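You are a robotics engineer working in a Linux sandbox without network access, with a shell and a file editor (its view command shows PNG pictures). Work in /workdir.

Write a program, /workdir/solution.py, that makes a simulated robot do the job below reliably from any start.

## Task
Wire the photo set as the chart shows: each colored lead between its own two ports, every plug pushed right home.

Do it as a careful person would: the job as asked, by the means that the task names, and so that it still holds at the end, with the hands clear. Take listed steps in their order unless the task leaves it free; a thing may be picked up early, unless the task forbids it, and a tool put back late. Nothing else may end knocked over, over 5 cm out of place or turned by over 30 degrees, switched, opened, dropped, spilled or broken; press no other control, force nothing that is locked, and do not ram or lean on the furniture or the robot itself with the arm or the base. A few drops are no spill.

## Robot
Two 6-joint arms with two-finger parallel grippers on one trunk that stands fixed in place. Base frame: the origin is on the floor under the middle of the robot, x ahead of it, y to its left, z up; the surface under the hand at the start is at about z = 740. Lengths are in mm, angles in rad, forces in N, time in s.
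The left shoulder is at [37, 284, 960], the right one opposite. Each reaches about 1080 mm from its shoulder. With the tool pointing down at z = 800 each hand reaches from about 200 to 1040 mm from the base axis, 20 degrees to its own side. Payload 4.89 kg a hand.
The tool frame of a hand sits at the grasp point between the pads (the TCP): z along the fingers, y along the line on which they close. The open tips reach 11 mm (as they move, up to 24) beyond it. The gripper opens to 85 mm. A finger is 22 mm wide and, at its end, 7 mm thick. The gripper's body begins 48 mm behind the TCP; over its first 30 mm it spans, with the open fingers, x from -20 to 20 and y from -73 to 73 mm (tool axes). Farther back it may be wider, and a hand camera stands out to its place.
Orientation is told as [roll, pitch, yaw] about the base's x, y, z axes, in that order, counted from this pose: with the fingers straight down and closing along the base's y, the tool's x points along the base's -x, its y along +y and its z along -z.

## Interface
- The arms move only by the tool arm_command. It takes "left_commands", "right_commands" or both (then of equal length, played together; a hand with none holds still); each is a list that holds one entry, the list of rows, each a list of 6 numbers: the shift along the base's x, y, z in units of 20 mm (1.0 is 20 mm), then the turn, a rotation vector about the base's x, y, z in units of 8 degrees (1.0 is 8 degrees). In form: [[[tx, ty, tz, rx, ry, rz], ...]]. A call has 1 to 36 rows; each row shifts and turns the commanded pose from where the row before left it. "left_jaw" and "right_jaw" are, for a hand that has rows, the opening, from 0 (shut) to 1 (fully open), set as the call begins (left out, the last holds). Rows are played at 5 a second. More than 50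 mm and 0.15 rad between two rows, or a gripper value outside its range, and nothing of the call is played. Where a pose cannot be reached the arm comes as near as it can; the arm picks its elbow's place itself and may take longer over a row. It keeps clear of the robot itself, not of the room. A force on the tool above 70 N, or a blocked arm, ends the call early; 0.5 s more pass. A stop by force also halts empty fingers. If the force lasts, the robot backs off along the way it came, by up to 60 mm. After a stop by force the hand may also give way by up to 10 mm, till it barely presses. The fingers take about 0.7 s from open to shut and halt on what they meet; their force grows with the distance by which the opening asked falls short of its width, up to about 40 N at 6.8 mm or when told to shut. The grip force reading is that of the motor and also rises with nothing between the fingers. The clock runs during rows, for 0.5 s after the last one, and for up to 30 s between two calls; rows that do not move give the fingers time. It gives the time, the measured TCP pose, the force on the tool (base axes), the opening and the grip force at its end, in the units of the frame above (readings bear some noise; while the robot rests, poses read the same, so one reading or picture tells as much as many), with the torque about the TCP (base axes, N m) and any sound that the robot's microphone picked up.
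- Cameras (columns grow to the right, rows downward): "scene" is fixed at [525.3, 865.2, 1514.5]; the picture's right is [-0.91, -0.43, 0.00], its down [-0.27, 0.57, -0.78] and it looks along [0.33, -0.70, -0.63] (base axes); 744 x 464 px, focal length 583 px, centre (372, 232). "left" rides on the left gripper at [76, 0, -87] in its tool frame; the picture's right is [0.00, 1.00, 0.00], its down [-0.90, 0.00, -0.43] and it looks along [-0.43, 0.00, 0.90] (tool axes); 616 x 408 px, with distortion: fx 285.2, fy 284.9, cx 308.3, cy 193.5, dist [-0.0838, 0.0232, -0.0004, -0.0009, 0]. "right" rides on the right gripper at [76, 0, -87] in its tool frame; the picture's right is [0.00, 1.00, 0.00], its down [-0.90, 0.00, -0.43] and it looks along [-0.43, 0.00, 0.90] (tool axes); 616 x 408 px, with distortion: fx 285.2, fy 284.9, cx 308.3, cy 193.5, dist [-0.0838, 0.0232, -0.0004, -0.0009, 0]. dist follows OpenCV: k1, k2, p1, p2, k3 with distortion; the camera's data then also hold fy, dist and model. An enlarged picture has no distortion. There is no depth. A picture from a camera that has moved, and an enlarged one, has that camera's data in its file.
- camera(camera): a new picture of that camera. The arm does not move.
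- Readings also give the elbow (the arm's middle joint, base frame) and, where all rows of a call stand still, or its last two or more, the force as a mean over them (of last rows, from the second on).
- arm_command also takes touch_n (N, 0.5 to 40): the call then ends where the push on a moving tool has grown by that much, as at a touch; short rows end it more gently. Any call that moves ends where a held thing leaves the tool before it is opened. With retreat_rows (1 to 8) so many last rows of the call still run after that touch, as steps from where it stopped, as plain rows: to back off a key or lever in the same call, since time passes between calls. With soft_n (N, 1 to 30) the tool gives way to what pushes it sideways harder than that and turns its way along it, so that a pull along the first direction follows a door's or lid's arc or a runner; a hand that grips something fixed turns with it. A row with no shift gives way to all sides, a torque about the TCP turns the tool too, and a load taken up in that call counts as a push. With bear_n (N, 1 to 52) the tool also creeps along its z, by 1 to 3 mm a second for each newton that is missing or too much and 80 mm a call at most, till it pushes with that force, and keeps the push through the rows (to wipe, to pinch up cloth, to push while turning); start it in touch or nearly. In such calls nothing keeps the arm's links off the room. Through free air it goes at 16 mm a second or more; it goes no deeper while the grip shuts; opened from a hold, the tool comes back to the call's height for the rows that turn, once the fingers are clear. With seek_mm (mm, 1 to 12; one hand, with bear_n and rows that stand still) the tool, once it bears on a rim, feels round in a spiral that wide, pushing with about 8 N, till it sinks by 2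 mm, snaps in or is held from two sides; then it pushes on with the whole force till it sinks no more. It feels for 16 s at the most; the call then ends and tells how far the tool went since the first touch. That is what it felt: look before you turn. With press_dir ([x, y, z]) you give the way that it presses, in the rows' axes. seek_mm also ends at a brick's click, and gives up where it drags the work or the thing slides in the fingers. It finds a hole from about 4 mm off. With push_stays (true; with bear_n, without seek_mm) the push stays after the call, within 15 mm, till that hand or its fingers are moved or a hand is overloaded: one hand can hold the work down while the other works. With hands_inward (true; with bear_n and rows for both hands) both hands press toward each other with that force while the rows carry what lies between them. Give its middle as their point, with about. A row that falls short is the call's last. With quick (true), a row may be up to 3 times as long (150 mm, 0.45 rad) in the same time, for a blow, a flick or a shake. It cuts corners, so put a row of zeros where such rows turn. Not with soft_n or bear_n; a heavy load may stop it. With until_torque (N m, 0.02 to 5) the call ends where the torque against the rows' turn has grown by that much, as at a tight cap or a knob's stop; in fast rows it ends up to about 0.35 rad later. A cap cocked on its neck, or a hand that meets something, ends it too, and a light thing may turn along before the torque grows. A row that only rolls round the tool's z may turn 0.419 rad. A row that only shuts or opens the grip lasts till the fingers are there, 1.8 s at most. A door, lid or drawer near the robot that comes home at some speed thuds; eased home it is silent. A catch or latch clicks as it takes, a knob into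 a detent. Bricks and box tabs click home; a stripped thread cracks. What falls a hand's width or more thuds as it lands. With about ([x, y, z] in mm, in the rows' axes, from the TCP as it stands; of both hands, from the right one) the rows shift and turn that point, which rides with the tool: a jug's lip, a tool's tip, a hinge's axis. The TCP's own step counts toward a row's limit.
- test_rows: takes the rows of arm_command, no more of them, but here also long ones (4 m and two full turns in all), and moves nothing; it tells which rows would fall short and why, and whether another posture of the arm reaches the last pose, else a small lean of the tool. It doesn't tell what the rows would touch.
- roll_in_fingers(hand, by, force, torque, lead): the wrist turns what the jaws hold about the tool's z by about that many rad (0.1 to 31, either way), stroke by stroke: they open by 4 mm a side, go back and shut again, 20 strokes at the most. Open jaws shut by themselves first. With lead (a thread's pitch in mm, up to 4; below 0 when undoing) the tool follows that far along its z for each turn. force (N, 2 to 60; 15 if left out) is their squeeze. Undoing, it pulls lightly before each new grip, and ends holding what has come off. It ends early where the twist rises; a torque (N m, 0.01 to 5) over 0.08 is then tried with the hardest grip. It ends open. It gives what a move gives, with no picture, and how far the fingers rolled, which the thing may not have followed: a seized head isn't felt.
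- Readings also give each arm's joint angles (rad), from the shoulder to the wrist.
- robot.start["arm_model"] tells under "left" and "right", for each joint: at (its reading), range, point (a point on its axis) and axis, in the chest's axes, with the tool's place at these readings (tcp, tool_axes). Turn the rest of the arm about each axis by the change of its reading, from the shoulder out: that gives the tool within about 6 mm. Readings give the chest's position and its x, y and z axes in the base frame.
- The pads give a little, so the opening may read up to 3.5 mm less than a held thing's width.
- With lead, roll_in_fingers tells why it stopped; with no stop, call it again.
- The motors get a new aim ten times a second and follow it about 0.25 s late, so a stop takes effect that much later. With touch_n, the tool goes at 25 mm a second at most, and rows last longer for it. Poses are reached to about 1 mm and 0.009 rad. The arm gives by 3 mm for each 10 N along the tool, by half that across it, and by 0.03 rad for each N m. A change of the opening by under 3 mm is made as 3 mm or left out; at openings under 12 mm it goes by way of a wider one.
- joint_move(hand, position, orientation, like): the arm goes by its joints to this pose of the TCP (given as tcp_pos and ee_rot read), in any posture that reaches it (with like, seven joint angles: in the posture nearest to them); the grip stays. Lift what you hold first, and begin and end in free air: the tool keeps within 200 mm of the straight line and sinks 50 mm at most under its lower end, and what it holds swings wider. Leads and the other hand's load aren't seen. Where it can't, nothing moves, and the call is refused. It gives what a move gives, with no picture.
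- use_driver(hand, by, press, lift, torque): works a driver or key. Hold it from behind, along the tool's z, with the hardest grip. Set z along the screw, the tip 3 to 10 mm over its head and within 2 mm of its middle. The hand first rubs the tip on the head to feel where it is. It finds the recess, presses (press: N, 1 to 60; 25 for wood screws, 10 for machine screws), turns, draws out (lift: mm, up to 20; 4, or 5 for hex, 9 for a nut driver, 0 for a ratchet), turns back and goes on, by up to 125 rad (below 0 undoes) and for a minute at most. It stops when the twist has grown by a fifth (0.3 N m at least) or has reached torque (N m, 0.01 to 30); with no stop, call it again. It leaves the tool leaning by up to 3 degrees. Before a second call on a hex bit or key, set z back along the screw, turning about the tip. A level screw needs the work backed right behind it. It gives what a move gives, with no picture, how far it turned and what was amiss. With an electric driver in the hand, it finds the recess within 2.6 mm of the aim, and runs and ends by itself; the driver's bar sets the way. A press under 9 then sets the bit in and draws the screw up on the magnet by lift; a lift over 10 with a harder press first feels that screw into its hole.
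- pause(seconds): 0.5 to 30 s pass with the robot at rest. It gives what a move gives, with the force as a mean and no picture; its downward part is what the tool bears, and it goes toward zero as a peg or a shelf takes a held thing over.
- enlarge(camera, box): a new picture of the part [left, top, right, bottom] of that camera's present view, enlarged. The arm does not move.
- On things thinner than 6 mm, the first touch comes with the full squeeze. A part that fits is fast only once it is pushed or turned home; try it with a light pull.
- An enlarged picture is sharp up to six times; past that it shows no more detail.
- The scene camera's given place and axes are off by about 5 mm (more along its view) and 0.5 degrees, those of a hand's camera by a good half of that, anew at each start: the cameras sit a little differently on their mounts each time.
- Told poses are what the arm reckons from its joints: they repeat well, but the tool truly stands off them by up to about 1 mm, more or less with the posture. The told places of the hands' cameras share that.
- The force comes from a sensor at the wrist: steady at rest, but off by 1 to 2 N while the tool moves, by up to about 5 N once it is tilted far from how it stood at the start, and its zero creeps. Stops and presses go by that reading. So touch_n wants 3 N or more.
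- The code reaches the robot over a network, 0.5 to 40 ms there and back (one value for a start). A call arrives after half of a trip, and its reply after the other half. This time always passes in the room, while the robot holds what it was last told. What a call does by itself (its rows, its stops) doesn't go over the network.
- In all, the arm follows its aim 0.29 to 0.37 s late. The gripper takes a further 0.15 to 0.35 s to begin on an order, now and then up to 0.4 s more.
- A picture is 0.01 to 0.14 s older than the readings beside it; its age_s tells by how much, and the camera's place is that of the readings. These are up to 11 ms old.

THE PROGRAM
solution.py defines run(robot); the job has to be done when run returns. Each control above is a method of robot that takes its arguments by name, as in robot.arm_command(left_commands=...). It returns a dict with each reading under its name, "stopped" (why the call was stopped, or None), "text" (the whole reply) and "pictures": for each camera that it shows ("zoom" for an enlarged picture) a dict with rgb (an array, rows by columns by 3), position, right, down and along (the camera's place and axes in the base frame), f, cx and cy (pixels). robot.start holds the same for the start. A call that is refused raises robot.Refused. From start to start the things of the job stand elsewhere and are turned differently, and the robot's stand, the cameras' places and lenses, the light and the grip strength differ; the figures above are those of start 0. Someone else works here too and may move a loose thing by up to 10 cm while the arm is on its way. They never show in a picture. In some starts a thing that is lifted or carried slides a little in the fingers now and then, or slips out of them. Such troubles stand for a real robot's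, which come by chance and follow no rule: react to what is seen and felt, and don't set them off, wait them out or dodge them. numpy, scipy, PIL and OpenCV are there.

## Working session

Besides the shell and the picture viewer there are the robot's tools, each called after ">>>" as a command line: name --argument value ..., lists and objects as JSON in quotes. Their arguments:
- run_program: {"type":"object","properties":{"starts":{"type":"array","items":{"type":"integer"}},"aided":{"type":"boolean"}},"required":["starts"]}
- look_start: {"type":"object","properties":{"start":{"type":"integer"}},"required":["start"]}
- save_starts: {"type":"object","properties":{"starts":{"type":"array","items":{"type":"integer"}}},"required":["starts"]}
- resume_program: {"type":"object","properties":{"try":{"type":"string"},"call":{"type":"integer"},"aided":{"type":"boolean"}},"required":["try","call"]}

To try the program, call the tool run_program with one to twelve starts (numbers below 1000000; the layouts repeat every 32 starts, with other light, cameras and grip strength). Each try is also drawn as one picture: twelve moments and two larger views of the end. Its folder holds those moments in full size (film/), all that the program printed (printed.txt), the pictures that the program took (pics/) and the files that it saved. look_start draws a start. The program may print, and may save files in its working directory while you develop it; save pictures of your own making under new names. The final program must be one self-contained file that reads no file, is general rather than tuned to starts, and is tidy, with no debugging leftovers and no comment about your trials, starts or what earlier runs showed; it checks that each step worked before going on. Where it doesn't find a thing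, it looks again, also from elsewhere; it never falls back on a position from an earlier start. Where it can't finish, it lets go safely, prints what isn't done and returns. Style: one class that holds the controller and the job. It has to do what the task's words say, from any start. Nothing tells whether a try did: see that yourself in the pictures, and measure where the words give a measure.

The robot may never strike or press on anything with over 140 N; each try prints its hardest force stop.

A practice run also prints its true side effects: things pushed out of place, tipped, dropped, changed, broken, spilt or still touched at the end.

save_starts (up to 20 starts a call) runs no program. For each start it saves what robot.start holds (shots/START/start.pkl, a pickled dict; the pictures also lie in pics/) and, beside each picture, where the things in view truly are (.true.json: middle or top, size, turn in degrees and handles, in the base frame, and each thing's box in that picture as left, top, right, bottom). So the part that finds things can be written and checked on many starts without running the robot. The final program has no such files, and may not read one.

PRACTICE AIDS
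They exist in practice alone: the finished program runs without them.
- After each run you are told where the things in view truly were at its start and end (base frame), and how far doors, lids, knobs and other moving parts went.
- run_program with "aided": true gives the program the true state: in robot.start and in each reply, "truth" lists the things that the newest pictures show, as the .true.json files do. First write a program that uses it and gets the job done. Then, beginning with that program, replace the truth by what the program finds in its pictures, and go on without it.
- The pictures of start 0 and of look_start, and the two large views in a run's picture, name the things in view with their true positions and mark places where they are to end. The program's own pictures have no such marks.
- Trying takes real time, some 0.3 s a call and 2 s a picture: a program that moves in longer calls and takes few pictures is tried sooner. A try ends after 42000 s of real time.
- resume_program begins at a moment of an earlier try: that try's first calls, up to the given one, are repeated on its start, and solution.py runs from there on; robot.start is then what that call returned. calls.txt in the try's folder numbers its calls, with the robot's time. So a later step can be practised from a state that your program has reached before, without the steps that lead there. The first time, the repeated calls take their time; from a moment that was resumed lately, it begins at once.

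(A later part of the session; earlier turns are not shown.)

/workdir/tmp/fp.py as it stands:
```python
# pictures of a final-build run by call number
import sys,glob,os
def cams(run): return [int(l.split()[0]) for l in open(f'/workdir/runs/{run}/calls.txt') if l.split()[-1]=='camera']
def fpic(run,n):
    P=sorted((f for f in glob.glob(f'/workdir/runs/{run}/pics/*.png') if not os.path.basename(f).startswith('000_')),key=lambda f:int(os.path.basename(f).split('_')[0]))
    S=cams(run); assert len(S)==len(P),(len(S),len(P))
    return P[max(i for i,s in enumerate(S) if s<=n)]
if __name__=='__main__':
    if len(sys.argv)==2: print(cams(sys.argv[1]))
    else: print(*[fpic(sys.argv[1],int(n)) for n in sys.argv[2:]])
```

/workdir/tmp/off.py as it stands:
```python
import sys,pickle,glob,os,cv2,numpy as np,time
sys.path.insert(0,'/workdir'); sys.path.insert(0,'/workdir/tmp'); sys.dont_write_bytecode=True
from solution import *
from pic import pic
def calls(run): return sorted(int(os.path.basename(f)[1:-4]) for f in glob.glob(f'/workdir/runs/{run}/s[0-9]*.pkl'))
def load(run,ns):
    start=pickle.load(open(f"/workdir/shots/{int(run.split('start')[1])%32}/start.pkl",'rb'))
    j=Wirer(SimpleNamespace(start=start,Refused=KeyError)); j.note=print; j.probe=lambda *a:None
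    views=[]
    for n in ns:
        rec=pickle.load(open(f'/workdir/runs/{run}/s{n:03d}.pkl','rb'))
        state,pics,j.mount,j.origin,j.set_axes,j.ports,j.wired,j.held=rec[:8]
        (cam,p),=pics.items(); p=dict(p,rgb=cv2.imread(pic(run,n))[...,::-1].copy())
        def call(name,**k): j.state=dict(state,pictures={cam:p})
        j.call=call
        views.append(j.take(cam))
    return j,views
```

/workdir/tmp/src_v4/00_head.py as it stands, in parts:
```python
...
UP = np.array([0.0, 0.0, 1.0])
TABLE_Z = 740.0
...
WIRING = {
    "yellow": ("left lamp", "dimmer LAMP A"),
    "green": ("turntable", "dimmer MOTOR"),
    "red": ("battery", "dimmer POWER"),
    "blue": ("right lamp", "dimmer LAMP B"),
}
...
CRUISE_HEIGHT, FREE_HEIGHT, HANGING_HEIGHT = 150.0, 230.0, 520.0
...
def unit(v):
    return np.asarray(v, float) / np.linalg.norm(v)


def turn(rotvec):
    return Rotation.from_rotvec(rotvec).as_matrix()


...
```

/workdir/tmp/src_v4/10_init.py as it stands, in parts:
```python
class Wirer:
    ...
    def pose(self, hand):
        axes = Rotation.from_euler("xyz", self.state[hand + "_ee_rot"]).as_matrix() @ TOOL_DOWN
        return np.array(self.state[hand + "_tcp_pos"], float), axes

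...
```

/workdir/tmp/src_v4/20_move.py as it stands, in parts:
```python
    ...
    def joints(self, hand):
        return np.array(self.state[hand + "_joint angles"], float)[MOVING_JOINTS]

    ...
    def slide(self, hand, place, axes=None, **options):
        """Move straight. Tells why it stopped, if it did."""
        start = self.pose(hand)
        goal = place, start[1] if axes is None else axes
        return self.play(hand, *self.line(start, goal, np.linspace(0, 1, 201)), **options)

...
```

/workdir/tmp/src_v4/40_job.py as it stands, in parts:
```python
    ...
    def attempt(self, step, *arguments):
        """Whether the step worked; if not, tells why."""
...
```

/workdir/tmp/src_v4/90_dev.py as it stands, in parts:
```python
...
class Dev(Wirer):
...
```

View /workdir/tmp/charts.png

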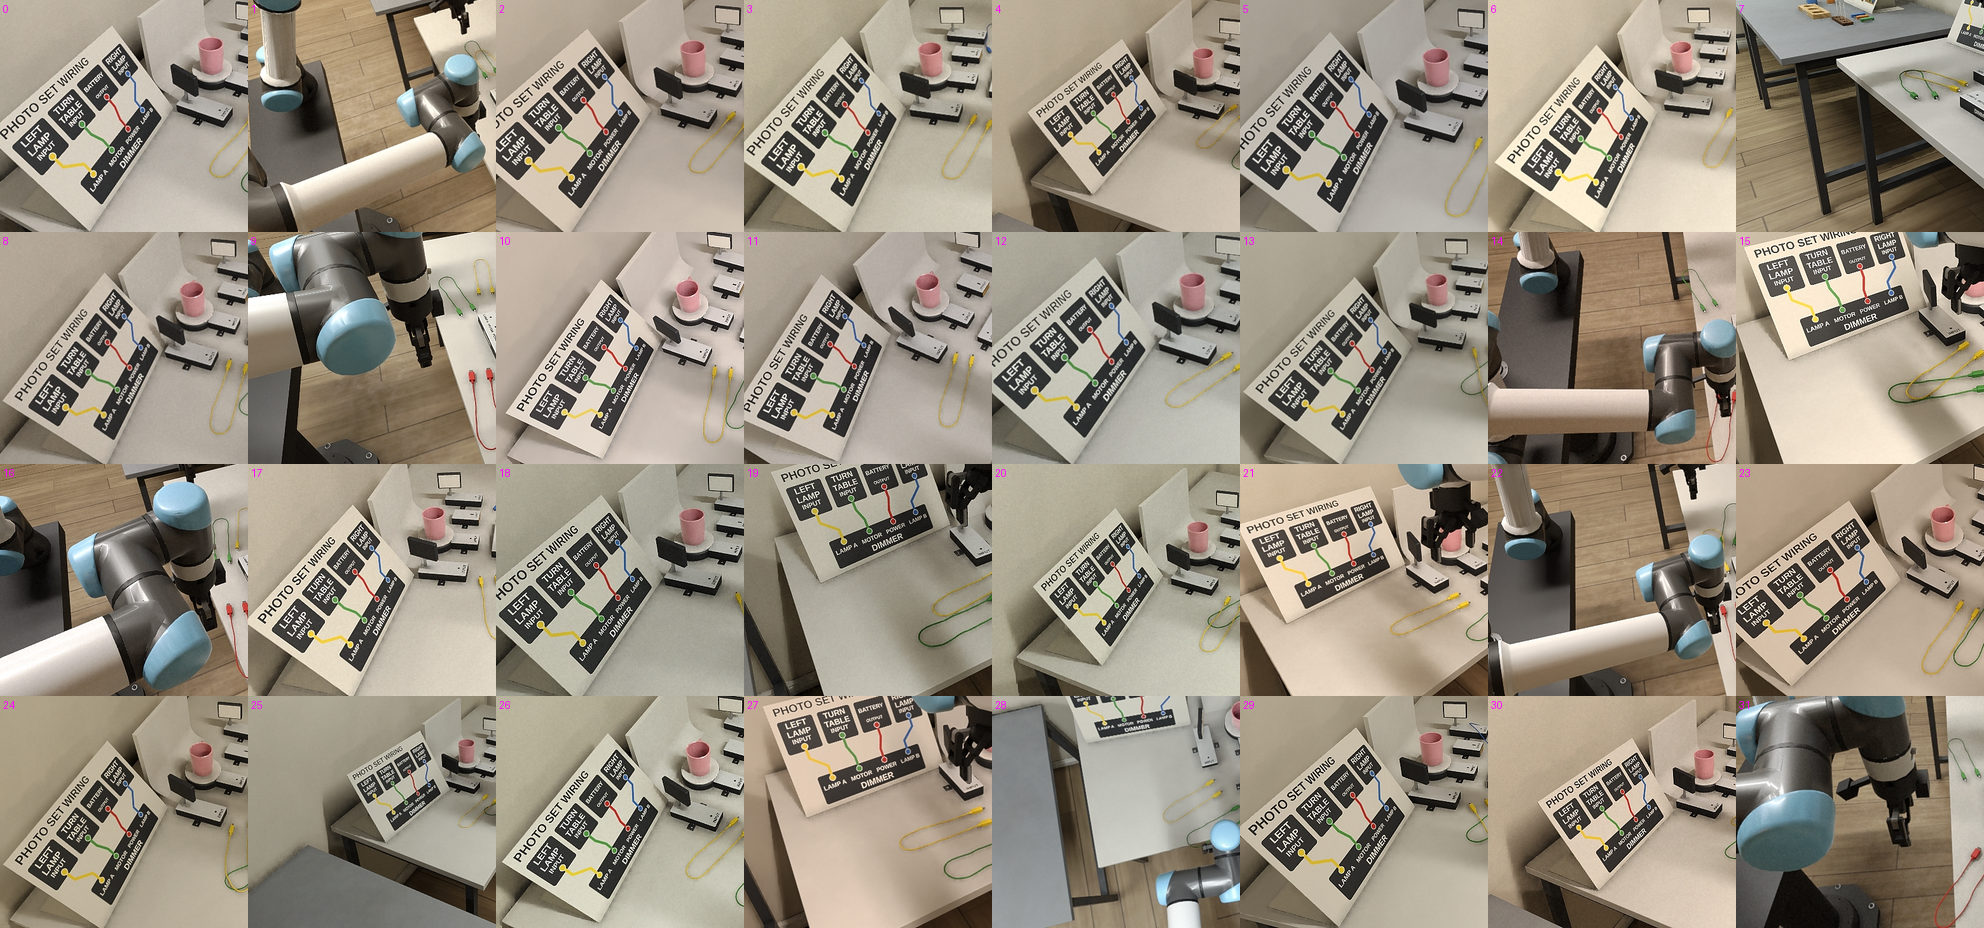

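```bash
cd /workdir && cat tmp/t4.py; cat exp.sh; cat final.sh; ls runs | tail -5; ls runs/031* | head; cat runs/031*/332/printed.txt 2>/dev/null | head -20; grep -n "def withdraw" -A 24 src/20_move.py; grep -n "def free_hand" -A 18 src/40_job.py; cat src/90_dev.py
```

```text
import sys; sys.path.insert(0,'tmp')
from fstate import *
j=fload('031_start332')
st=pickle.load(open(sorted(glob.glob('runs/*_start332/state.pkl'))[-1],'rb'))
j.state={**j.robot.start,**st}
j.wired={p:c for c in WIRING for p in WIRING[c] if p!='dimmer LAMP B'}
h='right'; place,tool=j.pose(h)
print(j.in_set(place).round(),place,tool.round(2),j.opening(h),j.joints(h),j.inverse(h,place[None],tool[None]),j.clearance(h,j.joints(h)[None],j.opening(h)))
def travel(hand,goal,opening=None,direct=False):
    q,ok=j.inverse(hand,goal[0][None],goal[1][None])
    w=j.route(hand,j.pose(hand),goal,j.opening(hand),None,direct)
    print(j.in_set(goal[0]).round(),ok,q.round(2),j.clearance(hand,q,j.opening(hand)).round(),w is not None)
    raise RuntimeError
j.travel=travel; j.note=lambda *a:0
try: j.withdraw(h)
except RuntimeError as e: print(e)
#!/bin/sh
cd /workdir && cat src/00_head.py src/10_init.py src/20_move.py src/30_see.py src/40_job.py src/90_dev.py tmp/resume.py tmp/exp.py > solution.py && python3 -m py_compile solution.py && rm -rf __pycache__
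#!/bin/sh
cd /workdir && python3 - <<'PY'
import re
src=''.join(open(f'src/{n}').read() for n in ('00_head.py','10_init.py','20_move.py','30_see.py','40_job.py'))
lines=[l for l in src.split('\n') if not re.match(r'\s*(self\.note\(|self\.probe\(|curve[ .]|lying\.free =)',l)]
text='\n'.join(lines).rstrip()+'\n\n\ndef run(robot):\n    Wirer(robot).run()\n'
compile(text,'solution.py','exec')
open('solution.py','w').write(text)
print(len(lines),[(i+1,len(l)) for i,l in enumerate(lines) if len(l)>120])
PY
031_start341
031_start342
031_start343
032_start332
033_start332
runs/031_start332:
calls.txt
film
film.png
pics
printed.txt
solution.py

runs/031_start333:
calls.txt
219:    def withdraw(self, hand):
220-        """Turn the empty hand upright and lift it over the set, so that a cord on it slides off.
221-
222-        If a cord holds it back, it turns upright first, low down, and then to other sides.
223-        """
224-        place, tool = self.pose(hand)
225-        if place[2] > TABLE_Z + CRUISE_HEIGHT + 10:
226-            return
227-        upright = turn(unit(np.cross(tool[:, 2], -UP) + 1e-9) * np.arccos(np.clip(-tool[2, 2], -1, 1))) @ tool
228-        tops = np.r_[place[:2], TABLE_Z + FREE_HEIGHT] - np.outer(np.arange(20, 300, 30), unit(place * (1, 1, 0)))
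229-        for swing, first_rise in ((0, 0), (0, 15), (1.2, 25), (-1.2, 25), (2.4, 40), (-2.4, 40)):
230-            axes = turn(UP * swing) @ upright
231-            top = tops[np.argmax(self.inverse(hand, tops + 20 * UP, np.tile(axes, (len(tops), 1, 1)))[1])]
232-            try:
233-                if first_rise:
234-                    self.travel(hand, (np.r_[top[:2], place[2] + first_rise], axes), direct=True)
235-                return self.travel(hand, (top, axes), direct=True)
236-            except RuntimeError:
237-                self.note("TROUBLE withdraw", swing, first_rise)
238-                continue
239-        raise RuntimeError(f"the {hand} hand is caught")
240-
241-    def hold_still(self, hand, rows, **options):
242-        return self.call("arm_command", **{hand + "_commands": [[[0.0] * 6] * rows]}, **options)
243-
445:    def free_hand(self, hand):
446-        """After a step that failed: get the hand empty and off the table."""
447-        if self.held[hand] is not None:
448-            self.probe("lost", hand)
449-            if self.pose(hand)[0][2] < self.origin[2] + BOX_HEIGHT + 45:
450-                self.slide(hand, self.pose(hand)[0] + 40 * UP, touch_n=30)
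451-            if self.attempt(self.check_hold, hand):
452-                self.attempt(self.lay_down, hand)
453-        if self.held[hand] is not None:
454-            self.set_down(hand)
455-        elif self.pose(hand)[0][2] < self.origin[2] + CRUISE_HEIGHT:
456-            if self.opening(hand) < 24:
457-                self.set_jaws(hand, self.opening(hand) + 10)
458-            self.slide(hand, self.pose(hand)[0] + 30 * UP, touch_n=8)
459-            self.withdraw(hand)
460-
461-    # ------------------------------------------------------------------ the job
462-
463-    def regrip_needed(self, plug, port):


import pickle, time, traceback
np.set_printoptions(precision=2, suppress=True, linewidth=200)


class Dev(Wirer):
    def __init__(self, robot):
        self.log = open("log.txt", "w")
        self.n = 0
        self.tags = Counter()
        super().__init__(robot)

    def call(self, name, **arguments):
        self.n += 1
        reply = super().call(name, **arguments)
        if reply.get("heard", "snap") != "snap" or (reply.get("stopped") and "seek_mm" not in arguments):
            self.note("  call", arguments.get("touch_n"), reply.get("heard"), (reply["stopped"] or "")[:90])
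        if name in ("camera", "enlarge"):
            pickle.dump(({k: v for k, v in self.state.items() if k != "pictures"},
                         {c: {k: v for k, v in p.items() if k != "rgb"} for c, p in reply["pictures"].items()},
                         self.mount, self.origin, self.set_axes, self.ports, dict(self.wired), self.held, self.standing, self.loose, self.cords, self.failures),
                        open(f"s{self.n:03d}.pkl", "wb"))
        return reply

    def attempt(self, step, *arguments):
        try:
            step(*arguments)
        except (RuntimeError, ValueError) as trouble:
            if isinstance(trouble, ValueError):
                traceback.print_exc(file=self.log)
            self.note("TROUBLE", step.__name__, *arguments, str(trouble)[:80])
            return False
        return True

    def note(self, *words):
        self.tags[words[0] if words[0] != "TROUBLE" else " ".join(map(str, words[2:]))[:50]] += 1
        print(f"[{self.n} t{self.state['time']:.0f}]", *[round(float(w), 2) if isinstance(w, (float, np.floating)) else w for w in words], file=self.log, flush=True)

    def probe(self, tag, hand):
        if tag == "found":
            for colour, plugs in self.loose.items():
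                for p in plugs if colour == hand else ():
                    self.note("  loose", colour, self.in_set(p.centre).round(), "dir", round(np.degrees(np.arctan2(p.axes[1, 0], p.axes[0, 0]))),
                              "tilt", np.degrees(np.arcsin(p.axes[2, :2])).round(), p.size, "fit", p.fit, p.flat, getattr(p, "free", ""))
                    for t in self.state.get("truth", []):
                        d = t["centre"] - p.centre - 4.75 * p.axes[:, 0]
                        if t["name"] == colour + " plug" and np.linalg.norm(d) < 15:
                            self.note("  truth err", -d, "tilt", 90 - t["tilt"])
            return
        held = self.held[hand]
        if "truth" in self.robot.start and held is not None:
            place, tool = self.pose(hand)
            middle = place + tool @ (held.centre + 4.75 * held.axes[:, 0])
            if tag == "pressed": return
            self.take(hand)
            for t in self.state["truth"]:
                if t["name"] == held.colour + " plug" and np.linalg.norm(t["centre"] - middle) < 40:
                    self.note("  truth", tag, "off(plug axes)", (t["centre"] - middle) @ tool @ held.axes, "tilt", t["tilt"], "yaw", t["yaw"])


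def run(robot):
    job = Dev(robot)
    began = time.process_time()
    try:
        job.run()
    except Exception:
        traceback.print_exc(file=job.log)
        print(traceback.format_exc()[-300:])
    print({k: v for k, v in job.tags.items() if k.strip().split()[0] not in ("origin", "loose", "plan", "close", "grip", "press", "truth", "check", "lay", "foot")})
    job.note("end cpu", time.process_time() - began)
```

```bash
cd /workdir && cat tmp/resume.py; echo ----; cat tmp/exp.py; echo ----; cat runs/031_start332/printed.txt; sed -n 322,360p runs/031_start332/calls.txt | cut -c1-170; head -3 runs/033_start332/calls.txt; tail -3 runs/033_start332/calls.txt; cat tmp/fstate.py
```

```text
def resumed(robot, folder, call):
    start = pickle.load(open(f"/workdir/shots/{int(folder.split('start')[1]) % 32}/start.pkl", "rb"))
    state, pics, mount, origin, set_axes, ports, wired, held, *more = pickle.load(open(f"/workdir/runs/{folder}/s{call:03d}.pkl", "rb"))
    class R:
        Refused = robot.Refused
        def __getattr__(s, k): return getattr(robot, k)
    r = R(); r.start = dict(start, **({"truth": []} if "truth" in robot.start else {}))
    job = Dev(r)
    job.state = state; job.mount = mount; job.origin = origin; job.set_axes = set_axes; job.ports = ports; job.wired = wired; job.held = held; job.n = call
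    if more: job.standing, job.loose, job.cords, job.failures = more
    return job

----

def fresumed(robot, run, wired, cls=Dev):
    start = pickle.load(open(f"/workdir/shots/{int(run.split('start')[1])}/start.pkl", "rb"))
    class R:
        Refused = robot.Refused
        def __getattr__(s, k): return getattr(robot, k)
    r = R(); r.start = dict(start, **({"truth": []} if "truth" in robot.start else {}))
    job = cls(r)
    job.state = {**start, **robot.start}
    job.mount, job.origin, job.set_axes, job.ports = pickle.load(open(f"/workdir/tmp/{run}.pkl", "rb"))
    job.wired = wired
    return job


class Exp(Dev):
    def press(self, hand, seat, unloaded, limit, entered):
        nudge = self.nudge
        def spy(hand, step, rows=1):
            if rows == 3:
                self.probe("loaded", hand)
            reply, force = nudge(hand, step, rows)
            if rows == 3:
                self.note("unloaded", self.pose(hand)[0][2] - seat[2], force - unloaded)
                self.probe("unloaded", hand)
            return reply, force
        self.nudge = spy
        try:
            return super().press(hand, seat, unloaded, limit, entered)
        finally:
            self.nudge = nudge


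def run(robot):
    pickle.dump({k: v for k, v in robot.start.items() if k != "pictures"}, open("state.pkl", "wb"))
----
wire_plug: something is in the fingers' way
free_hand: the right hand is caught
check_ports: the right hand is caught
All eight plugs are home.
322 784.1 s arm_command
323 784.1 s camera
324 789.0 s arm_command
325 793.1 s arm_command
326 793.1 s camera
327 795.4 s arm_command
328 797.5 s arm_command
329 799.5 s arm_command
330 802.5 s arm_command
331 807.0 s arm_command
332 811.0 s arm_command
333 813.4 s arm_command
334 815.3 s arm_command
335 817.1 s arm_command
336 819.4 s arm_command
337 826.6 s arm_command
338 829.3 s arm_command
339 829.3 s camera
340 832.0 s arm_command
341 832.0 s camera
342 836.3 s arm_command
343 836.3 s camera
344 841.5 s arm_command
345 841.5 s camera
346 844.6 s arm_command
347 844.6 s camera
348 847.7 s arm_command
349 847.7 s camera
350 852.4 s arm_command
351 856.4 s arm_command
352 856.4 s camera
353 858.5 s arm_command
354 860.5 s arm_command
355 865.4 s arm_command
356 868.3 s arm_command
357 868.3 s camera
358 870.6 s arm_command
359 870.6 s camera
360 872.1 s arm_command
1 2.3 s arm_command
2 5.1 s arm_command
3 5.2 s camera
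352 856.4 s camera
353 858.5 s arm_command
354 860.5 s arm_command
import sys,json; sys.path.insert(0,'/workdir/tmp')
from off import *
from fp import cams,fpic
def fview(j,run,n):
    f=fpic(run,n); cam=f.split('_')[-1][:-4]
    p=dict(json.load(open(f[:-4]+'.json')),rgb=cv2.imread(f)[...,::-1].copy())
    ax=np.column_stack([p['right'],p['down'],p['along']]); s,c=np.sin(CAMERA_TILT),np.cos(CAMERA_TILT)
    tool=ax@np.column_stack([(0,1,0),(-c,0,-s),(-s,0,c)]).T
    def call(name,**k):
        j.state=dict(j.state,pictures={cam:p},**{cam+'_tcp_pos':p['position']-tool@CAMERA_AT,cam+'_ee_rot':Rotation.from_matrix(tool@TOOL_DOWN).as_euler('xyz'),cam+'_grip_width':85 if n<20 else 25,
          OTHER[cam]+'_tcp_pos':[520,430*SIDE[OTHER[cam]],1020]})
    j.call=call
    return j.take(cam)
def fload(run):
    st=int(run.split('start')[1]); d=f'/workdir/shots/{st}' if os.path.exists(f'/workdir/shots/{st}') else f'/workdir/shots/{st%32}'
    j=Wirer(SimpleNamespace(start=pickle.load(open(d+'/start.pkl','rb')),Refused=KeyError)); j.note=print; j.probe=lambda *a:None
    vs=[fview(j,run,n) for n in cams(run)[:6]]
    j.calibrate([(v,m) for v in vs if (m:=j.match_ports(v))])
    return j
if __name__=='__main__':
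    run=sys.argv[1]; j=fload(run); print(j.origin)
    pickle.dump((j.mount,j.origin,j.set_axes,j.ports),open(f'/workdir/tmp/{run}.pkl','wb'))
    vs=[fview(j,run,n) for n in cams(run)[-6:]]
    for col,ports in WIRING.items():
        for p in ports:
            q=j.fit_standing_plug(vs[:3] if j.side_of(col)>0 else vs[3:],col,p); print(p,q and (round(q.proud,2),round(q.fit,2)))
```

```bash
cd /workdir && python3 - <<'E'
p='src/20_move.py'; s=open(p).read()
old='''        If a cord holds it back, it turns upright first, low down, and then to other sides.
        """
        place, tool = self.pose(hand)
        if place[2] > TABLE_Z + CRUISE_HEIGHT + 10:
            return
        upright = turn(unit(np.cross(tool[:, 2], -UP) + 1e-9) * np.arccos(np.clip(-tool[2, 2], -1, 1))) @ tool
        tops = np.r_[place[:2], TABLE_Z + FREE_HEIGHT] - np.outer(np.arange(20, 300, 30), unit(place * (1, 1, 0)))
'''
new='''        An outstretched arm bends first. If a cord holds the hand back, it turns upright low down,
        and then to other sides.
        """
        place, tool = self.pose(hand)
        if place[2] > TABLE_Z + CRUISE_HEIGHT + 10:
            return
        outward = unit(place * (1, 1, 0))
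        if self.joints(hand)[2] < self.arms[hand].limits[2, 0]:
            self.slide(hand, place - 25 * outward, touch_n=8)
            place, tool = self.pose(hand)
        upright = turn(unit(np.cross(tool[:, 2], -UP) + 1e-9) * np.arccos(np.clip(-tool[2, 2], -1, 1))) @ tool
        tops = np.r_[place[:2], TABLE_Z + FREE_HEIGHT] - np.outer(np.arange(20, 300, 30), outward)
'''
assert old in s
open(p,'w').write(s.replace(old,new))
E
python3 tmp/fstate.py 031_start332 | head -2
cat > tmp/exp.py <<'E'


def run(robot):
    start = pickle.load(open("/workdir/shots/12/start.pkl", "rb"))
    class R:
        Refused = robot.Refused
        def __getattr__(s, k): return getattr(robot, k)
    r = R(); r.start = start
    job = Dev(r)
    job.state = {**start, **robot.start}
    job.mount, job.origin, job.set_axes, job.ports = pickle.load(open("/workdir/tmp/031_start332.pkl", "rb"))
    job.wired = {p: c for c in WIRING for p in WIRING[c] if p != "dimmer LAMP B"}
    print(job.pose("right")[0], job.joints("right"))
    print(job.attempt(job.withdraw, "right"))
    print(job.pose("right")[0], job.joints("right"))
    print(open("log.txt").read())
E
./exp.sh
```

```text
[787.43273737  79.43606645 739.81053085]
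left lamp (np.float64(0.26), np.float64(0.93))
```

>>> resume_program --try "031_start332" --call 354

```text
start 332: the program ran to its end; ended at 869 s after 2 calls; force stops 0; side effects: none; picture: runs/034_start332/film.png
truly, at the start (base frame, mm): yellow lead middle [886.0, 385.0, 742.0]; yellow plug middle [802.0, 278.0, 746.0], turned 153.0 degrees; yellow plug middle [850.0, 254.0, 746.0], turned 153.0 degrees; green lead middle [679.0, 361.0, 742.0]; green plug middle [670.0, 226.0, 746.0], turned -172.0 degrees; green plug middle [724.0, 233.0, 746.0], turned -172.0 degrees; red lead middle [772.0, -286.0, 742.0]; red plug middle [711.0, -165.0, 746.0], turned 15.0 degrees; red plug middle [763.0, -151.0, 746.0], turned 15.0 degrees; blue lead middle [788.0, -216.0, 747.0]; blue plug middle [768.0, -91.0, 747.0], turned 3.0 degrees; blue plug middle [822.0, -88.0, 746.0], turned 3.0 degrees
truly, at the end (base frame, mm): yellow lead middle [837.0, 278.0, 797.0]; yellow plug middle [788.0, 152.0, 784.0], turned 136.0 degrees; yellow plug middle [915.0, 280.0, 784.0], turned 121.0 degrees; green lead middle [851.0, 191.0, 812.0]; green plug middle [788.0, 104.0, 784.0], turned 112.0 degrees; green plug middle [897.0, 120.0, 784.0], turned 150.0 degrees; red lead middle [866.0, -37.0, 786.0]; red plug middle [788.0, 56.0, 785.0], turned 179.0 degrees; red plug middle [913.0, -35.0, 785.0], turned 180.0 degrees; blue lead middle [924.0, -140.0, 781.0]; blue plug middle [771.0, -155.0, 748.0], turned -110.0 degrees; blue plug middle [915.0, -170.0, 784.0], turned -150.0 degrees; sample mug middle [1033.0, 102.0, 830.0], turned -70.0 degrees
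[ 784.1 -160.9  826.2] [0.11 1.42 0.02 0.8  1.38 0.41]
True
[ 742.  -150.9  969.7] [0.19 0.61 1.21 1.81 1.57 0.56]
```

```bash
cd /workdir && ./final.sh && diff tmp/final_v2.py solution.py; cp solution.py tmp/final_v3.py; rm -rf tmp/src_v5; cp -r src tmp/src_v5; md5sum solution.py
```

```text
1319 []
376c376,377
<         If a cord holds it back, it turns upright first, low down, and then to other sides.
---
>         An outstretched arm bends first. If a cord holds the hand back, it turns upright low down,
>         and then to other sides.
380a382,385
>         outward = unit(place * (1, 1, 0))
>         if self.joints(hand)[2] < self.arms[hand].limits[2, 0]:
>             self.slide(hand, place - 25 * outward, touch_n=8)
>             place, tool = self.pose(hand)
382c387
<         tops = np.r_[place[:2], TABLE_Z + FREE_HEIGHT] - np.outer(np.arange(20, 300, 30), unit(place * (1, 1, 0)))
---
>         tops = np.r_[place[:2], TABLE_Z + FREE_HEIGHT] - np.outer(np.arange(20, 300, 30), outward)
4bff4f1b020ebd5d7600c5661e03021d  solution.py
```

>>> run_program --starts '[344,345,346,347,348,349,350,351,352,353,354,355]'

```text
start 344: the program ran to its end; ended at 710 s after 312 calls; force stops 0; side effects: none; picture: runs/035_start344/film.png
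truly, at the start (base frame, mm): yellow lead middle [789.0, 464.0, 744.0]; yellow plug middle [800.0, 317.0, 746.0], turned -169.0 degrees; yellow plug middle [850.0, 356.0, 746.0], turned -173.0 degrees; green lead middle [744.0, 468.0, 743.0]; green plug middle [661.0, 368.0, 746.0], turned 150.0 degrees; green plug middle [697.0, 338.0, 746.0], turned 161.0 degrees; red lead middle [655.0, -209.0, 742.0]; red plug middle [659.0, -74.0, 746.0], turned -13.0 degrees; red plug middle [712.0, -86.0, 746.0], turned -13.0 degrees; blue lead middle [783.0, -226.0, 742.0]; blue plug middle [784.0, -90.0, 746.0], turned -12.0 degrees; blue plug middle [837.0, -101.0, 746.0], turned -12.0 degrees
truly, at the end (base frame, mm): yellow lead middle [813.0, 309.0, 801.0]; yellow plug middle [788.0, 202.0, 784.0], turned 97.0 degrees; yellow plug middle [915.0, 330.0, 784.0], turned 173.0 degrees; green lead middle [856.0, 244.0, 832.0]; green plug middle [897.0, 170.0, 784.0], turned 105.0 degrees; green plug middle [788.0, 154.0, 784.0], turned -74.0 degrees; red lead middle [871.0, 26.0, 788.0]; red plug middle [788.0, 106.0, 785.0], turned 180.0 degrees; red plug middle [913.0, 15.0, 785.0], turned 179.0 degrees; blue lead middle [835.0, -71.0, 802.0]; blue plug middle [788.0, 58.0, 784.0], turned 180.0 degrees; blue plug middle [915.0, -120.0, 784.0], turned 37.0 degrees
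All eight plugs are home.

start 345: the program ran to its end; ended at 798 s after 347 calls; force stops 0; side effects: none; picture: runs/035_start345/film.png
truly, at the start (base frame, mm): yellow lead middle [821.0, 441.0, 743.0]; yellow plug middle [776.0, 312.0, 746.0], turned 171.0 degrees; yellow plug middle [829.0, 305.0, 746.0], turned 172.0 degrees; green lead middle [737.0, 328.0, 742.0]; green plug middle [655.0, 220.0, 746.0], turned 154.0 degrees; green plug middle [703.0, 196.0, 746.0], turned 154.0 degrees; red lead middle [818.0, -291.0, 742.0]; red plug middle [770.0, -164.0, 746.0], turned 10.0 degrees; red plug middle [823.0, -156.0, 746.0], turned 10.0 degrees; blue lead middle [756.0, -136.0, 743.0]; blue plug middle [667.0, -39.0, 746.0], turned 36.0 degrees; blue plug middle [710.0, -7.0, 746.0], turned 36.0 degrees
truly, at the end (base frame, mm): yellow lead middle [835.0, 273.0, 801.0]; yellow plug middle [789.0, 152.0, 785.0], turned 38.0 degrees; yellow plug middle [915.0, 280.0, 784.0], turned 166.0 degrees; green lead middle [853.0, 189.0, 807.0]; green plug middle [788.0, 104.0, 784.0], turned 106.0 degrees; green plug middle [897.0, 120.0, 784.0], turned 151.0 degrees; red lead middle [888.0, -29.0, 793.0]; red plug middle [788.0, 56.0, 785.0], turned 179.0 degrees; red plug middle [913.0, -35.0, 785.0], turned 180.0 degrees; blue lead middle [871.0, -84.0, 796.0]; blue plug middle [788.0, 8.0, 784.0], turned 83.0 degrees; blue plug middle [915.0, -170.0, 784.0], turned 90.0 degrees
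All eight plugs are home.

start 346: the program ran to its end; ended at 1006 s after 420 calls; force stops 0; side effects: none; picture: runs/035_start346/film.png
truly, at the start (base frame, mm): yellow lead middle [869.0, 235.0, 742.0]; yellow plug middle [795.0, 121.0, 746.0], turned 158.0 degrees; yellow plug middle [845.0, 101.0, 746.0], turned 158.0 degrees; green lead middle [707.0, 257.0, 742.0]; green plug middle [643.0, 137.0, 746.0], turned 164.0 degrees; green plug middle [695.0, 121.0, 746.0], turned 164.0 degrees; red lead middle [705.0, -355.0, 742.0]; red plug middle [678.0, -223.0, 746.0], turned 0.0 degrees; red plug middle [732.0, -223.0, 746.0], turned 0.0 degrees; blue lead middle [833.0, -424.0, 742.0]; blue plug middle [797.0, -293.0, 746.0], turned 4.0 degrees; blue plug middle [851.0, -289.0, 746.0], turned 4.0 degrees
truly, at the end (base frame, mm): yellow lead middle [846.0, 126.0, 796.0]; yellow plug middle [788.0, 2.0, 784.0], turned 127.0 degrees; yellow plug middle [915.0, 130.0, 784.0], turned 120.0 degrees; green lead middle [864.0, 25.0, 800.0]; green plug middle [788.0, -46.0, 784.0], turned 0.0 degrees; green plug middle [897.0, -30.0, 784.0], turned 120.0 degrees; red lead middle [893.0, -173.0, 809.0]; red plug middle [788.0, -94.0, 785.0], turned 179.0 degrees; red plug middle [913.0, -186.0, 785.0], turned 179.0 degrees; blue lead middle [826.0, -282.0, 801.0]; blue plug middle [788.0, -142.0, 784.0], turned 81.0 degrees; blue plug middle [915.0, -320.0, 784.0], turned 22.0 degrees
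wire_plug: the plug did not go into battery
All eight plugs are home.

start 347: the program ran to its end; ended at 711 s after 310 calls; force stops 0; side effects: none; picture: runs/035_start347/film.png
truly, at the start (base frame, mm): yellow lead middle [816.0, 384.0, 742.0]; yellow plug middle [778.0, 253.0, 746.0], turned 175.0 degrees; yellow plug middle [832.0, 249.0, 746.0], turned 175.0 degrees; green lead middle [683.0, 330.0, 742.0]; green plug middle [653.0, 198.0, 746.0], turned 179.0 degrees; green plug middle [707.0, 197.0, 746.0], turned 179.0 degrees; red lead middle [718.0, -237.0, 742.0]; red plug middle [662.0, -114.0, 746.0], turned 13.0 degrees; red plug middle [715.0, -102.0, 746.0], turned 13.0 degrees; blue lead middle [855.0, -279.0, 742.0]; blue plug middle [786.0, -165.0, 746.0], turned 26.0 degrees; blue plug middle [834.0, -142.0, 746.0], turned 26.0 degrees
truly, at the end (base frame, mm): yellow lead middle [835.0, 221.0, 801.0]; yellow plug middle [788.0, 102.0, 784.0], turned 30.0 degrees; yellow plug middle [915.0, 230.0, 784.0], turned 165.0 degrees; green lead middle [859.0, 128.0, 800.0]; green plug middle [788.0, 54.0, 784.0], turned 7.0 degrees; green plug middle [897.0, 70.0, 784.0], turned 142.0 degrees; red lead middle [870.0, -75.0, 788.0]; red plug middle [788.0, 6.0, 785.0], turned 178.0 degrees; red plug middle [913.0, -85.0, 785.0], turned 179.0 degrees; blue lead middle [839.0, -170.0, 800.0]; blue plug middle [788.0, -42.0, 784.0], turned 172.0 degrees; blue plug middle [915.0, -220.0, 784.0], turned 60.0 degrees
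All eight plugs are home.

start 348: the program ran to its end; ended at 844 s after 363 calls; force stops 0; side effects: none; picture: runs/035_start348/film.png
truly, at the start (base frame, mm): yellow lead middle [759.0, 359.0, 742.0]; yellow plug middle [775.0, 224.0, 746.0], turned -162.0 degrees; yellow plug middle [826.0, 241.0, 746.0], turned -162.0 degrees; green lead middle [643.0, 290.0, 742.0]; green plug middle [653.0, 155.0, 746.0], turned -164.0 degrees; green plug middle [705.0, 170.0, 746.0], turned -164.0 degrees; red lead middle [727.0, -324.0, 743.0]; red plug middle [658.0, -207.0, 746.0], turned 21.0 degrees; red plug middle [708.0, -191.0, 747.0], turned 11.0 degrees; blue lead middle [783.0, -260.0, 743.0]; blue plug middle [818.0, -129.0, 746.0], turned -27.0 degrees; blue plug middle [867.0, -153.0, 746.0], turned -25.0 degrees
truly, at the end (base frame, mm): yellow lead middle [821.0, 230.0, 805.0]; yellow plug middle [788.0, 102.0, 784.0], turned 150.0 degrees; yellow plug middle [915.0, 230.0, 784.0], turned 165.0 degrees; green lead middle [851.0, 141.0, 812.0]; green plug middle [788.0, 54.0, 784.0], turned 120.0 degrees; green plug middle [897.0, 70.0, 784.0], turned 142.0 degrees; red lead middle [870.0, -81.0, 784.0]; red plug middle [788.0, 6.0, 785.0], turned 179.0 degrees; red plug middle [913.0, -85.0, 785.0], turned 179.0 degrees; blue lead middle [858.0, -124.0, 788.0]; blue plug middle [915.0, -220.0, 784.0], turned 23.0 degrees; blue plug middle [788.0, -42.0, 784.0], turned 179.0 degrees
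All eight plugs are home.

start 349: the program ran to its end; ended at 773 s after 335 calls; force stops 0; side effects: none; picture: runs/035_start349/film.png
truly, at the start (base frame, mm): yellow lead middle [735.0, 327.0, 743.0]; yellow plug middle [797.0, 207.0, 747.0], turned -142.0 degrees; yellow plug middle [840.0, 239.0, 747.0], turned -142.0 degrees; green lead middle [768.0, 294.0, 744.0]; green plug middle [685.0, 186.0, 746.0], turned 156.0 degrees; green plug middle [734.0, 162.0, 746.0], turned 155.0 degrees; red lead middle [759.0, -302.0, 742.0]; red plug middle [664.0, -205.0, 746.0], turned 33.0 degrees; red plug middle [710.0, -176.0, 746.0], turned 33.0 degrees; blue lead middle [904.0, -231.0, 756.0]; blue plug middle [800.0, -147.0, 746.0], turned 32.0 degrees; blue plug middle [846.0, -119.0, 746.0], turned 32.0 degrees
truly, at the end (base frame, mm): yellow lead middle [895.0, 159.0, 853.0]; yellow plug middle [788.0, 101.0, 784.0], turned 172.0 degrees; yellow plug middle [915.0, 230.0, 784.0], turned 166.0 degrees; green lead middle [850.0, 140.0, 849.0]; green plug middle [788.0, 54.0, 784.0], turned 90.0 degrees; green plug middle [897.0, 69.0, 784.0], turned 143.0 degrees; red lead middle [877.0, -73.0, 790.0]; red plug middle [788.0, 5.0, 785.0], turned 179.0 degrees; red plug middle [913.0, -85.0, 785.0], turned 180.0 degrees; blue lead middle [874.0, -180.0, 836.0]; blue plug middle [788.0, -42.0, 784.0], turned 172.0 degrees; blue plug middle [915.0, -220.0, 784.0], turned 178.0 degrees
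All eight plugs are home.

start 350: the program ran to its end; ended at 1007 s after 404 calls; force stops 0; side effects: none; picture: runs/035_start350/film.png
truly, at the start (base frame, mm): yellow lead middle [763.0, 185.0, 742.0]; yellow plug middle [661.0, 91.0, 746.0], turned 162.0 degrees; yellow plug middle [712.0, 74.0, 746.0], turned 162.0 degrees; green lead middle [742.0, 327.0, 742.0]; green plug middle [690.0, 202.0, 746.0], turned 169.0 degrees; green plug middle [743.0, 191.0, 746.0], turned 169.0 degrees; red lead middle [697.0, -192.0, 742.0]; red plug middle [662.0, -61.0, 746.0], turned 3.0 degrees; red plug middle [716.0, -58.0, 746.0], turned 3.0 degrees; blue lead middle [862.0, -318.0, 742.0]; blue plug middle [791.0, -202.0, 746.0], turned 20.0 degrees; blue plug middle [842.0, -183.0, 746.0], turned 20.0 degrees
truly, at the end (base frame, mm): yellow lead middle [898.0, 154.0, 806.0]; yellow plug middle [788.0, 102.0, 784.0], turned 84.0 degrees; yellow plug middle [915.0, 230.0, 784.0], turned 117.0 degrees; green lead middle [858.0, 140.0, 819.0]; green plug middle [788.0, 54.0, 784.0], turned 90.0 degrees; green plug middle [897.0, 70.0, 784.0], turned 143.0 degrees; red lead middle [873.0, -74.0, 789.0]; red plug middle [788.0, 6.0, 785.0], turned -180.0 degrees; red plug middle [913.0, -85.0, 785.0], turned 179.0 degrees; blue lead middle [831.0, -182.0, 804.0]; blue plug middle [788.0, -42.0, 784.0], turned 82.0 degrees
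All eight plugs are home.

start 351: the program ran to its end; ended at 774 s after 338 calls; force stops 0; side effects: none; picture: runs/035_start351/film.png
truly, at the start (base frame, mm): yellow lead middle [837.0, 493.0, 742.0]; yellow plug middle [802.0, 361.0, 746.0], turned 177.0 degrees; yellow plug middle [856.0, 358.0, 746.0], turned 177.0 degrees; green lead middle [659.0, 397.0, 742.0]; green plug middle [666.0, 261.0, 746.0], turned -165.0 degrees; green plug middle [719.0, 274.0, 746.0], turned -165.0 degrees; red lead middle [625.0, -171.0, 741.0]; red plug middle [683.0, -48.0, 746.0], turned -37.0 degrees; red plug middle [727.0, -81.0, 746.0], turned -37.0 degrees; blue lead middle [760.0, -180.0, 742.0]; blue plug middle [811.0, -54.0, 746.0], turned -33.0 degrees; blue plug middle [856.0, -84.0, 746.0], turned -33.0 degrees
truly, at the end (base frame, mm): yellow lead middle [827.0, 330.0, 801.0]; yellow plug middle [788.0, 202.0, 784.0], turned 142.0 degrees; yellow plug middle [915.0, 330.0, 784.0], turned 165.0 degrees; green lead middle [848.0, 242.0, 813.0]; green plug middle [788.0, 154.0, 784.0], turned 120.0 degrees; green plug middle [897.0, 170.0, 784.0], turned 158.0 degrees; red lead middle [878.0, 27.0, 790.0]; red plug middle [788.0, 106.0, 785.0], turned 179.0 degrees; red plug middle [913.0, 14.0, 785.0], turned 179.0 degrees; blue lead middle [834.0, -73.0, 801.0]; blue plug middle [788.0, 58.0, 784.0], turned 172.0 degrees; blue plug middle [915.0, -121.0, 785.0], turned 38.0 degrees
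All eight plugs are home.

start 352: the program ran to its end; ended at 779 s after 338 calls; force stops 0; side effects: none; picture: runs/035_start352/film.png
truly, at the start (base frame, mm): yellow lead middle [821.0, 275.0, 742.0]; yellow plug middle [775.0, 147.0, 746.0], turned 172.0 degrees; yellow plug middle [829.0, 139.0, 746.0], turned 172.0 degrees; green lead middle [724.0, 285.0, 742.0]; green plug middle [679.0, 156.0, 746.0], turned 172.0 degrees; green plug middle [733.0, 149.0, 746.0], turned 172.0 degrees; red lead middle [665.0, -322.0, 742.0]; red plug middle [652.0, -187.0, 746.0], turned -6.0 degrees; red plug middle [705.0, -193.0, 746.0], turned -6.0 degrees; blue lead middle [817.0, -377.0, 742.0]; blue plug middle [795.0, -242.0, 746.0], turned -2.0 degrees; blue plug middle [849.0, -244.0, 746.0], turned -2.0 degrees
truly, at the end (base frame, mm): yellow lead middle [843.0, 171.0, 800.0]; yellow plug middle [788.0, 52.0, 784.0], turned 30.0 degrees; yellow plug middle [915.0, 180.0, 784.0], turned 119.0 degrees; green lead middle [863.0, 76.0, 801.0]; green plug middle [788.0, 4.0, 784.0], turned 0.0 degrees; green plug middle [897.0, 20.0, 784.0], turned 135.0 degrees; red lead middle [872.0, -124.0, 788.0]; red plug middle [788.0, -44.0, 785.0], turned 179.0 degrees; red plug middle [913.0, -135.0, 785.0], turned 180.0 degrees; blue lead middle [823.0, -231.0, 800.0]; blue plug middle [788.0, -92.0, 784.0], turned 82.0 degrees; blue plug middle [915.0, -270.0, 784.0], turned 22.0 degrees
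All eight plugs are home.

start 353: the program ran to its end; ended at 825 s after 356 calls; force stops 0; side effects: none; picture: runs/035_start353/film.png
truly, at the start (base frame, mm): yellow lead middle [826.0, 288.0, 743.0]; yellow plug middle [829.0, 172.0, 746.0], turned 168.0 degrees; yellow plug middle [881.0, 160.0, 746.0], turned 171.0 degrees; green lead middle [796.0, 361.0, 742.0]; green plug middle [774.0, 226.0, 746.0], turned -177.0 degrees; green plug middle [828.0, 229.0, 747.0], turned -178.0 degrees; red lead middle [630.0, -310.0, 742.0]; red plug middle [649.0, -176.0, 746.0], turned -20.0 degrees; red plug middle [700.0, -194.0, 746.0], turned -20.0 degrees; blue lead middle [802.0, -302.0, 742.0]; blue plug middle [796.0, -166.0, 746.0], turned -9.0 degrees; blue plug middle [850.0, -174.0, 746.0], turned -9.0 degrees
truly, at the end (base frame, mm): yellow lead middle [836.0, 231.0, 784.0]; yellow plug middle [788.0, 102.0, 784.0], turned 141.0 degrees; yellow plug middle [915.0, 230.0, 784.0], turned 30.0 degrees; green lead middle [857.0, 142.0, 823.0]; green plug middle [788.0, 54.0, 784.0], turned 112.0 degrees; green plug middle [897.0, 70.0, 784.0], turned 143.0 degrees; red lead middle [870.0, -73.0, 787.0]; red plug middle [788.0, 6.0, 785.0], turned 180.0 degrees; red plug middle [913.0, -85.0, 785.0], turned 179.0 degrees; blue lead middle [823.0, -181.0, 799.0]; blue plug middle [788.0, -42.0, 784.0], turned 82.0 degrees; blue plug middle [915.0, -220.0, 784.0], turned 23.0 degrees
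All eight plugs are home.

start 354: the program ran to its end; ended at 954 s after 410 calls; force stops 0; side effects: none; picture: runs/035_start354/film.png
truly, at the start (base frame, mm): yellow lead middle [895.0, 419.0, 742.0]; yellow plug middle [843.0, 294.0, 746.0], turned 169.0 degrees; yellow plug middle [896.0, 283.0, 746.0], turned 169.0 degrees; green lead middle [738.0, 480.0, 742.0]; green plug middle [770.0, 347.0, 746.0], turned -155.0 degrees; green plug middle [819.0, 370.0, 746.0], turned -155.0 degrees; red lead middle [719.0, -209.0, 742.0]; red plug middle [696.0, -75.0, 746.0], turned -2.0 degrees; red plug middle [750.0, -77.0, 746.0], turned -2.0 degrees; blue lead middle [823.0, -231.0, 742.0]; blue plug middle [838.0, -95.0, 746.0], turned -18.0 degrees; blue plug middle [889.0, -112.0, 746.0], turned -18.0 degrees
truly, at the end (base frame, mm): yellow lead middle [906.0, 315.0, 796.0]; yellow plug middle [838.0, 202.0, 784.0], turned 142.0 degrees; yellow plug middle [964.0, 329.0, 785.0], turned 121.0 degrees; green lead middle [923.0, 249.0, 815.0]; green plug middle [838.0, 154.0, 784.0], turned 82.0 degrees; green plug middle [947.0, 170.0, 784.0], turned 142.0 degrees; red lead middle [930.0, 81.0, 795.0]; red plug middle [838.0, 106.0, 785.0], turned 179.0 degrees; red plug middle [963.0, 15.0, 785.0], turned -180.0 degrees; blue lead middle [886.0, -73.0, 801.0]; blue plug middle [838.0, 58.0, 784.0], turned 173.0 degrees; blue plug middle [965.0, -120.0, 784.0], turned 51.0 degrees
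All eight plugs are home.

start 355: the program ran to its end; ended at 840 s after 363 calls; force stops 0; side effects: none; picture: runs/035_start355/film.png
truly, at the start (base frame, mm): yellow lead middle [848.0, 371.0, 742.0]; yellow plug middle [791.0, 248.0, 746.0], turned 166.0 degrees; yellow plug middle [843.0, 236.0, 746.0], turned 166.0 degrees; green lead middle [616.0, 254.0, 740.0]; green plug middle [655.0, 124.0, 746.0], turned -152.0 degrees; green plug middle [703.0, 149.0, 746.0], turned -152.0 degrees; red lead middle [796.0, -279.0, 742.0]; red plug middle [715.0, -170.0, 746.0], turned 25.0 degrees; red plug middle [764.0, -147.0, 746.0], turned 25.0 degrees; blue lead middle [862.0, -283.0, 744.0]; blue plug middle [811.0, -170.0, 746.0], turned 29.0 degrees; blue plug middle [858.0, -144.0, 746.0], turned 29.0 degrees
truly, at the end (base frame, mm): yellow lead middle [836.0, 223.0, 800.0]; yellow plug middle [788.0, 102.0, 784.0], turned 45.0 degrees; yellow plug middle [915.0, 230.0, 784.0], turned 158.0 degrees; green lead middle [848.0, 141.0, 815.0]; green plug middle [788.0, 53.0, 784.0], turned 120.0 degrees; green plug middle [897.0, 69.0, 784.0], turned 143.0 degrees; red lead middle [880.0, -75.0, 791.0]; red plug middle [788.0, 5.0, 785.0], turned 179.0 degrees; red plug middle [913.0, -85.0, 785.0], turned 179.0 degrees; blue lead middle [847.0, -169.0, 794.0]; blue plug middle [788.0, -42.0, 784.0], turned 81.0 degrees; blue plug middle [915.0, -221.0, 784.0], turned 158.0 degrees
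All eight plugs are home.
```

```bash
cd /workdir && cat tmp/endpics.py | head -30; python3 tmp/endpics.py 035_start350:915:-220 035_start346:913:-186 035_start354:964:329 035_start345:789:152; ls runs/035_start349/film | tail -4
```

```text
import sys,cv2,json,numpy as np
sys.path.insert(0,'/workdir/tmp')
from fp import cams,fpic
def crop(f,pt,half=40,size=300):
    im=cv2.imread(f); c=json.load(open(f[:-4]+'.json'))
    d=np.array(pt)-c['position']; x,y,z=(d@np.array(c[k]) for k in ('right','down','along'))
    u=cv2.projectPoints(np.array([[x,y,z]]),np.zeros(3),np.zeros(3),np.array([[c['f'],0,c['cx']],[0,c.get('fy',c['f']),c['cy']],[0,0,1]]),np.array(c['dist']))[0].ravel()
    return cv2.resize(cv2.getRectSubPix(im,(2*half,2*half),tuple(map(float,u))),(size,size),interpolation=cv2.INTER_CUBIC)
rows=[]
for a in sys.argv[1:]:
    run,x,y=a.split(':'); fs=[fpic(run,n) for n in cams(run)[-3:]]
    row=np.hstack([cv2.resize(cv2.imread(fs[0]),(453,300))]+[crop(f,(float(x),float(y),790)) for f in fs])
    cv2.putText(row,run,(4,16),0,0.6,(255,0,255),2); rows.append(row)
cv2.imwrite('/workdir/tmp/v.png',np.vstack(rows))
08_368s.png
09_523s.png
10_646s.png
11_773s.png
```

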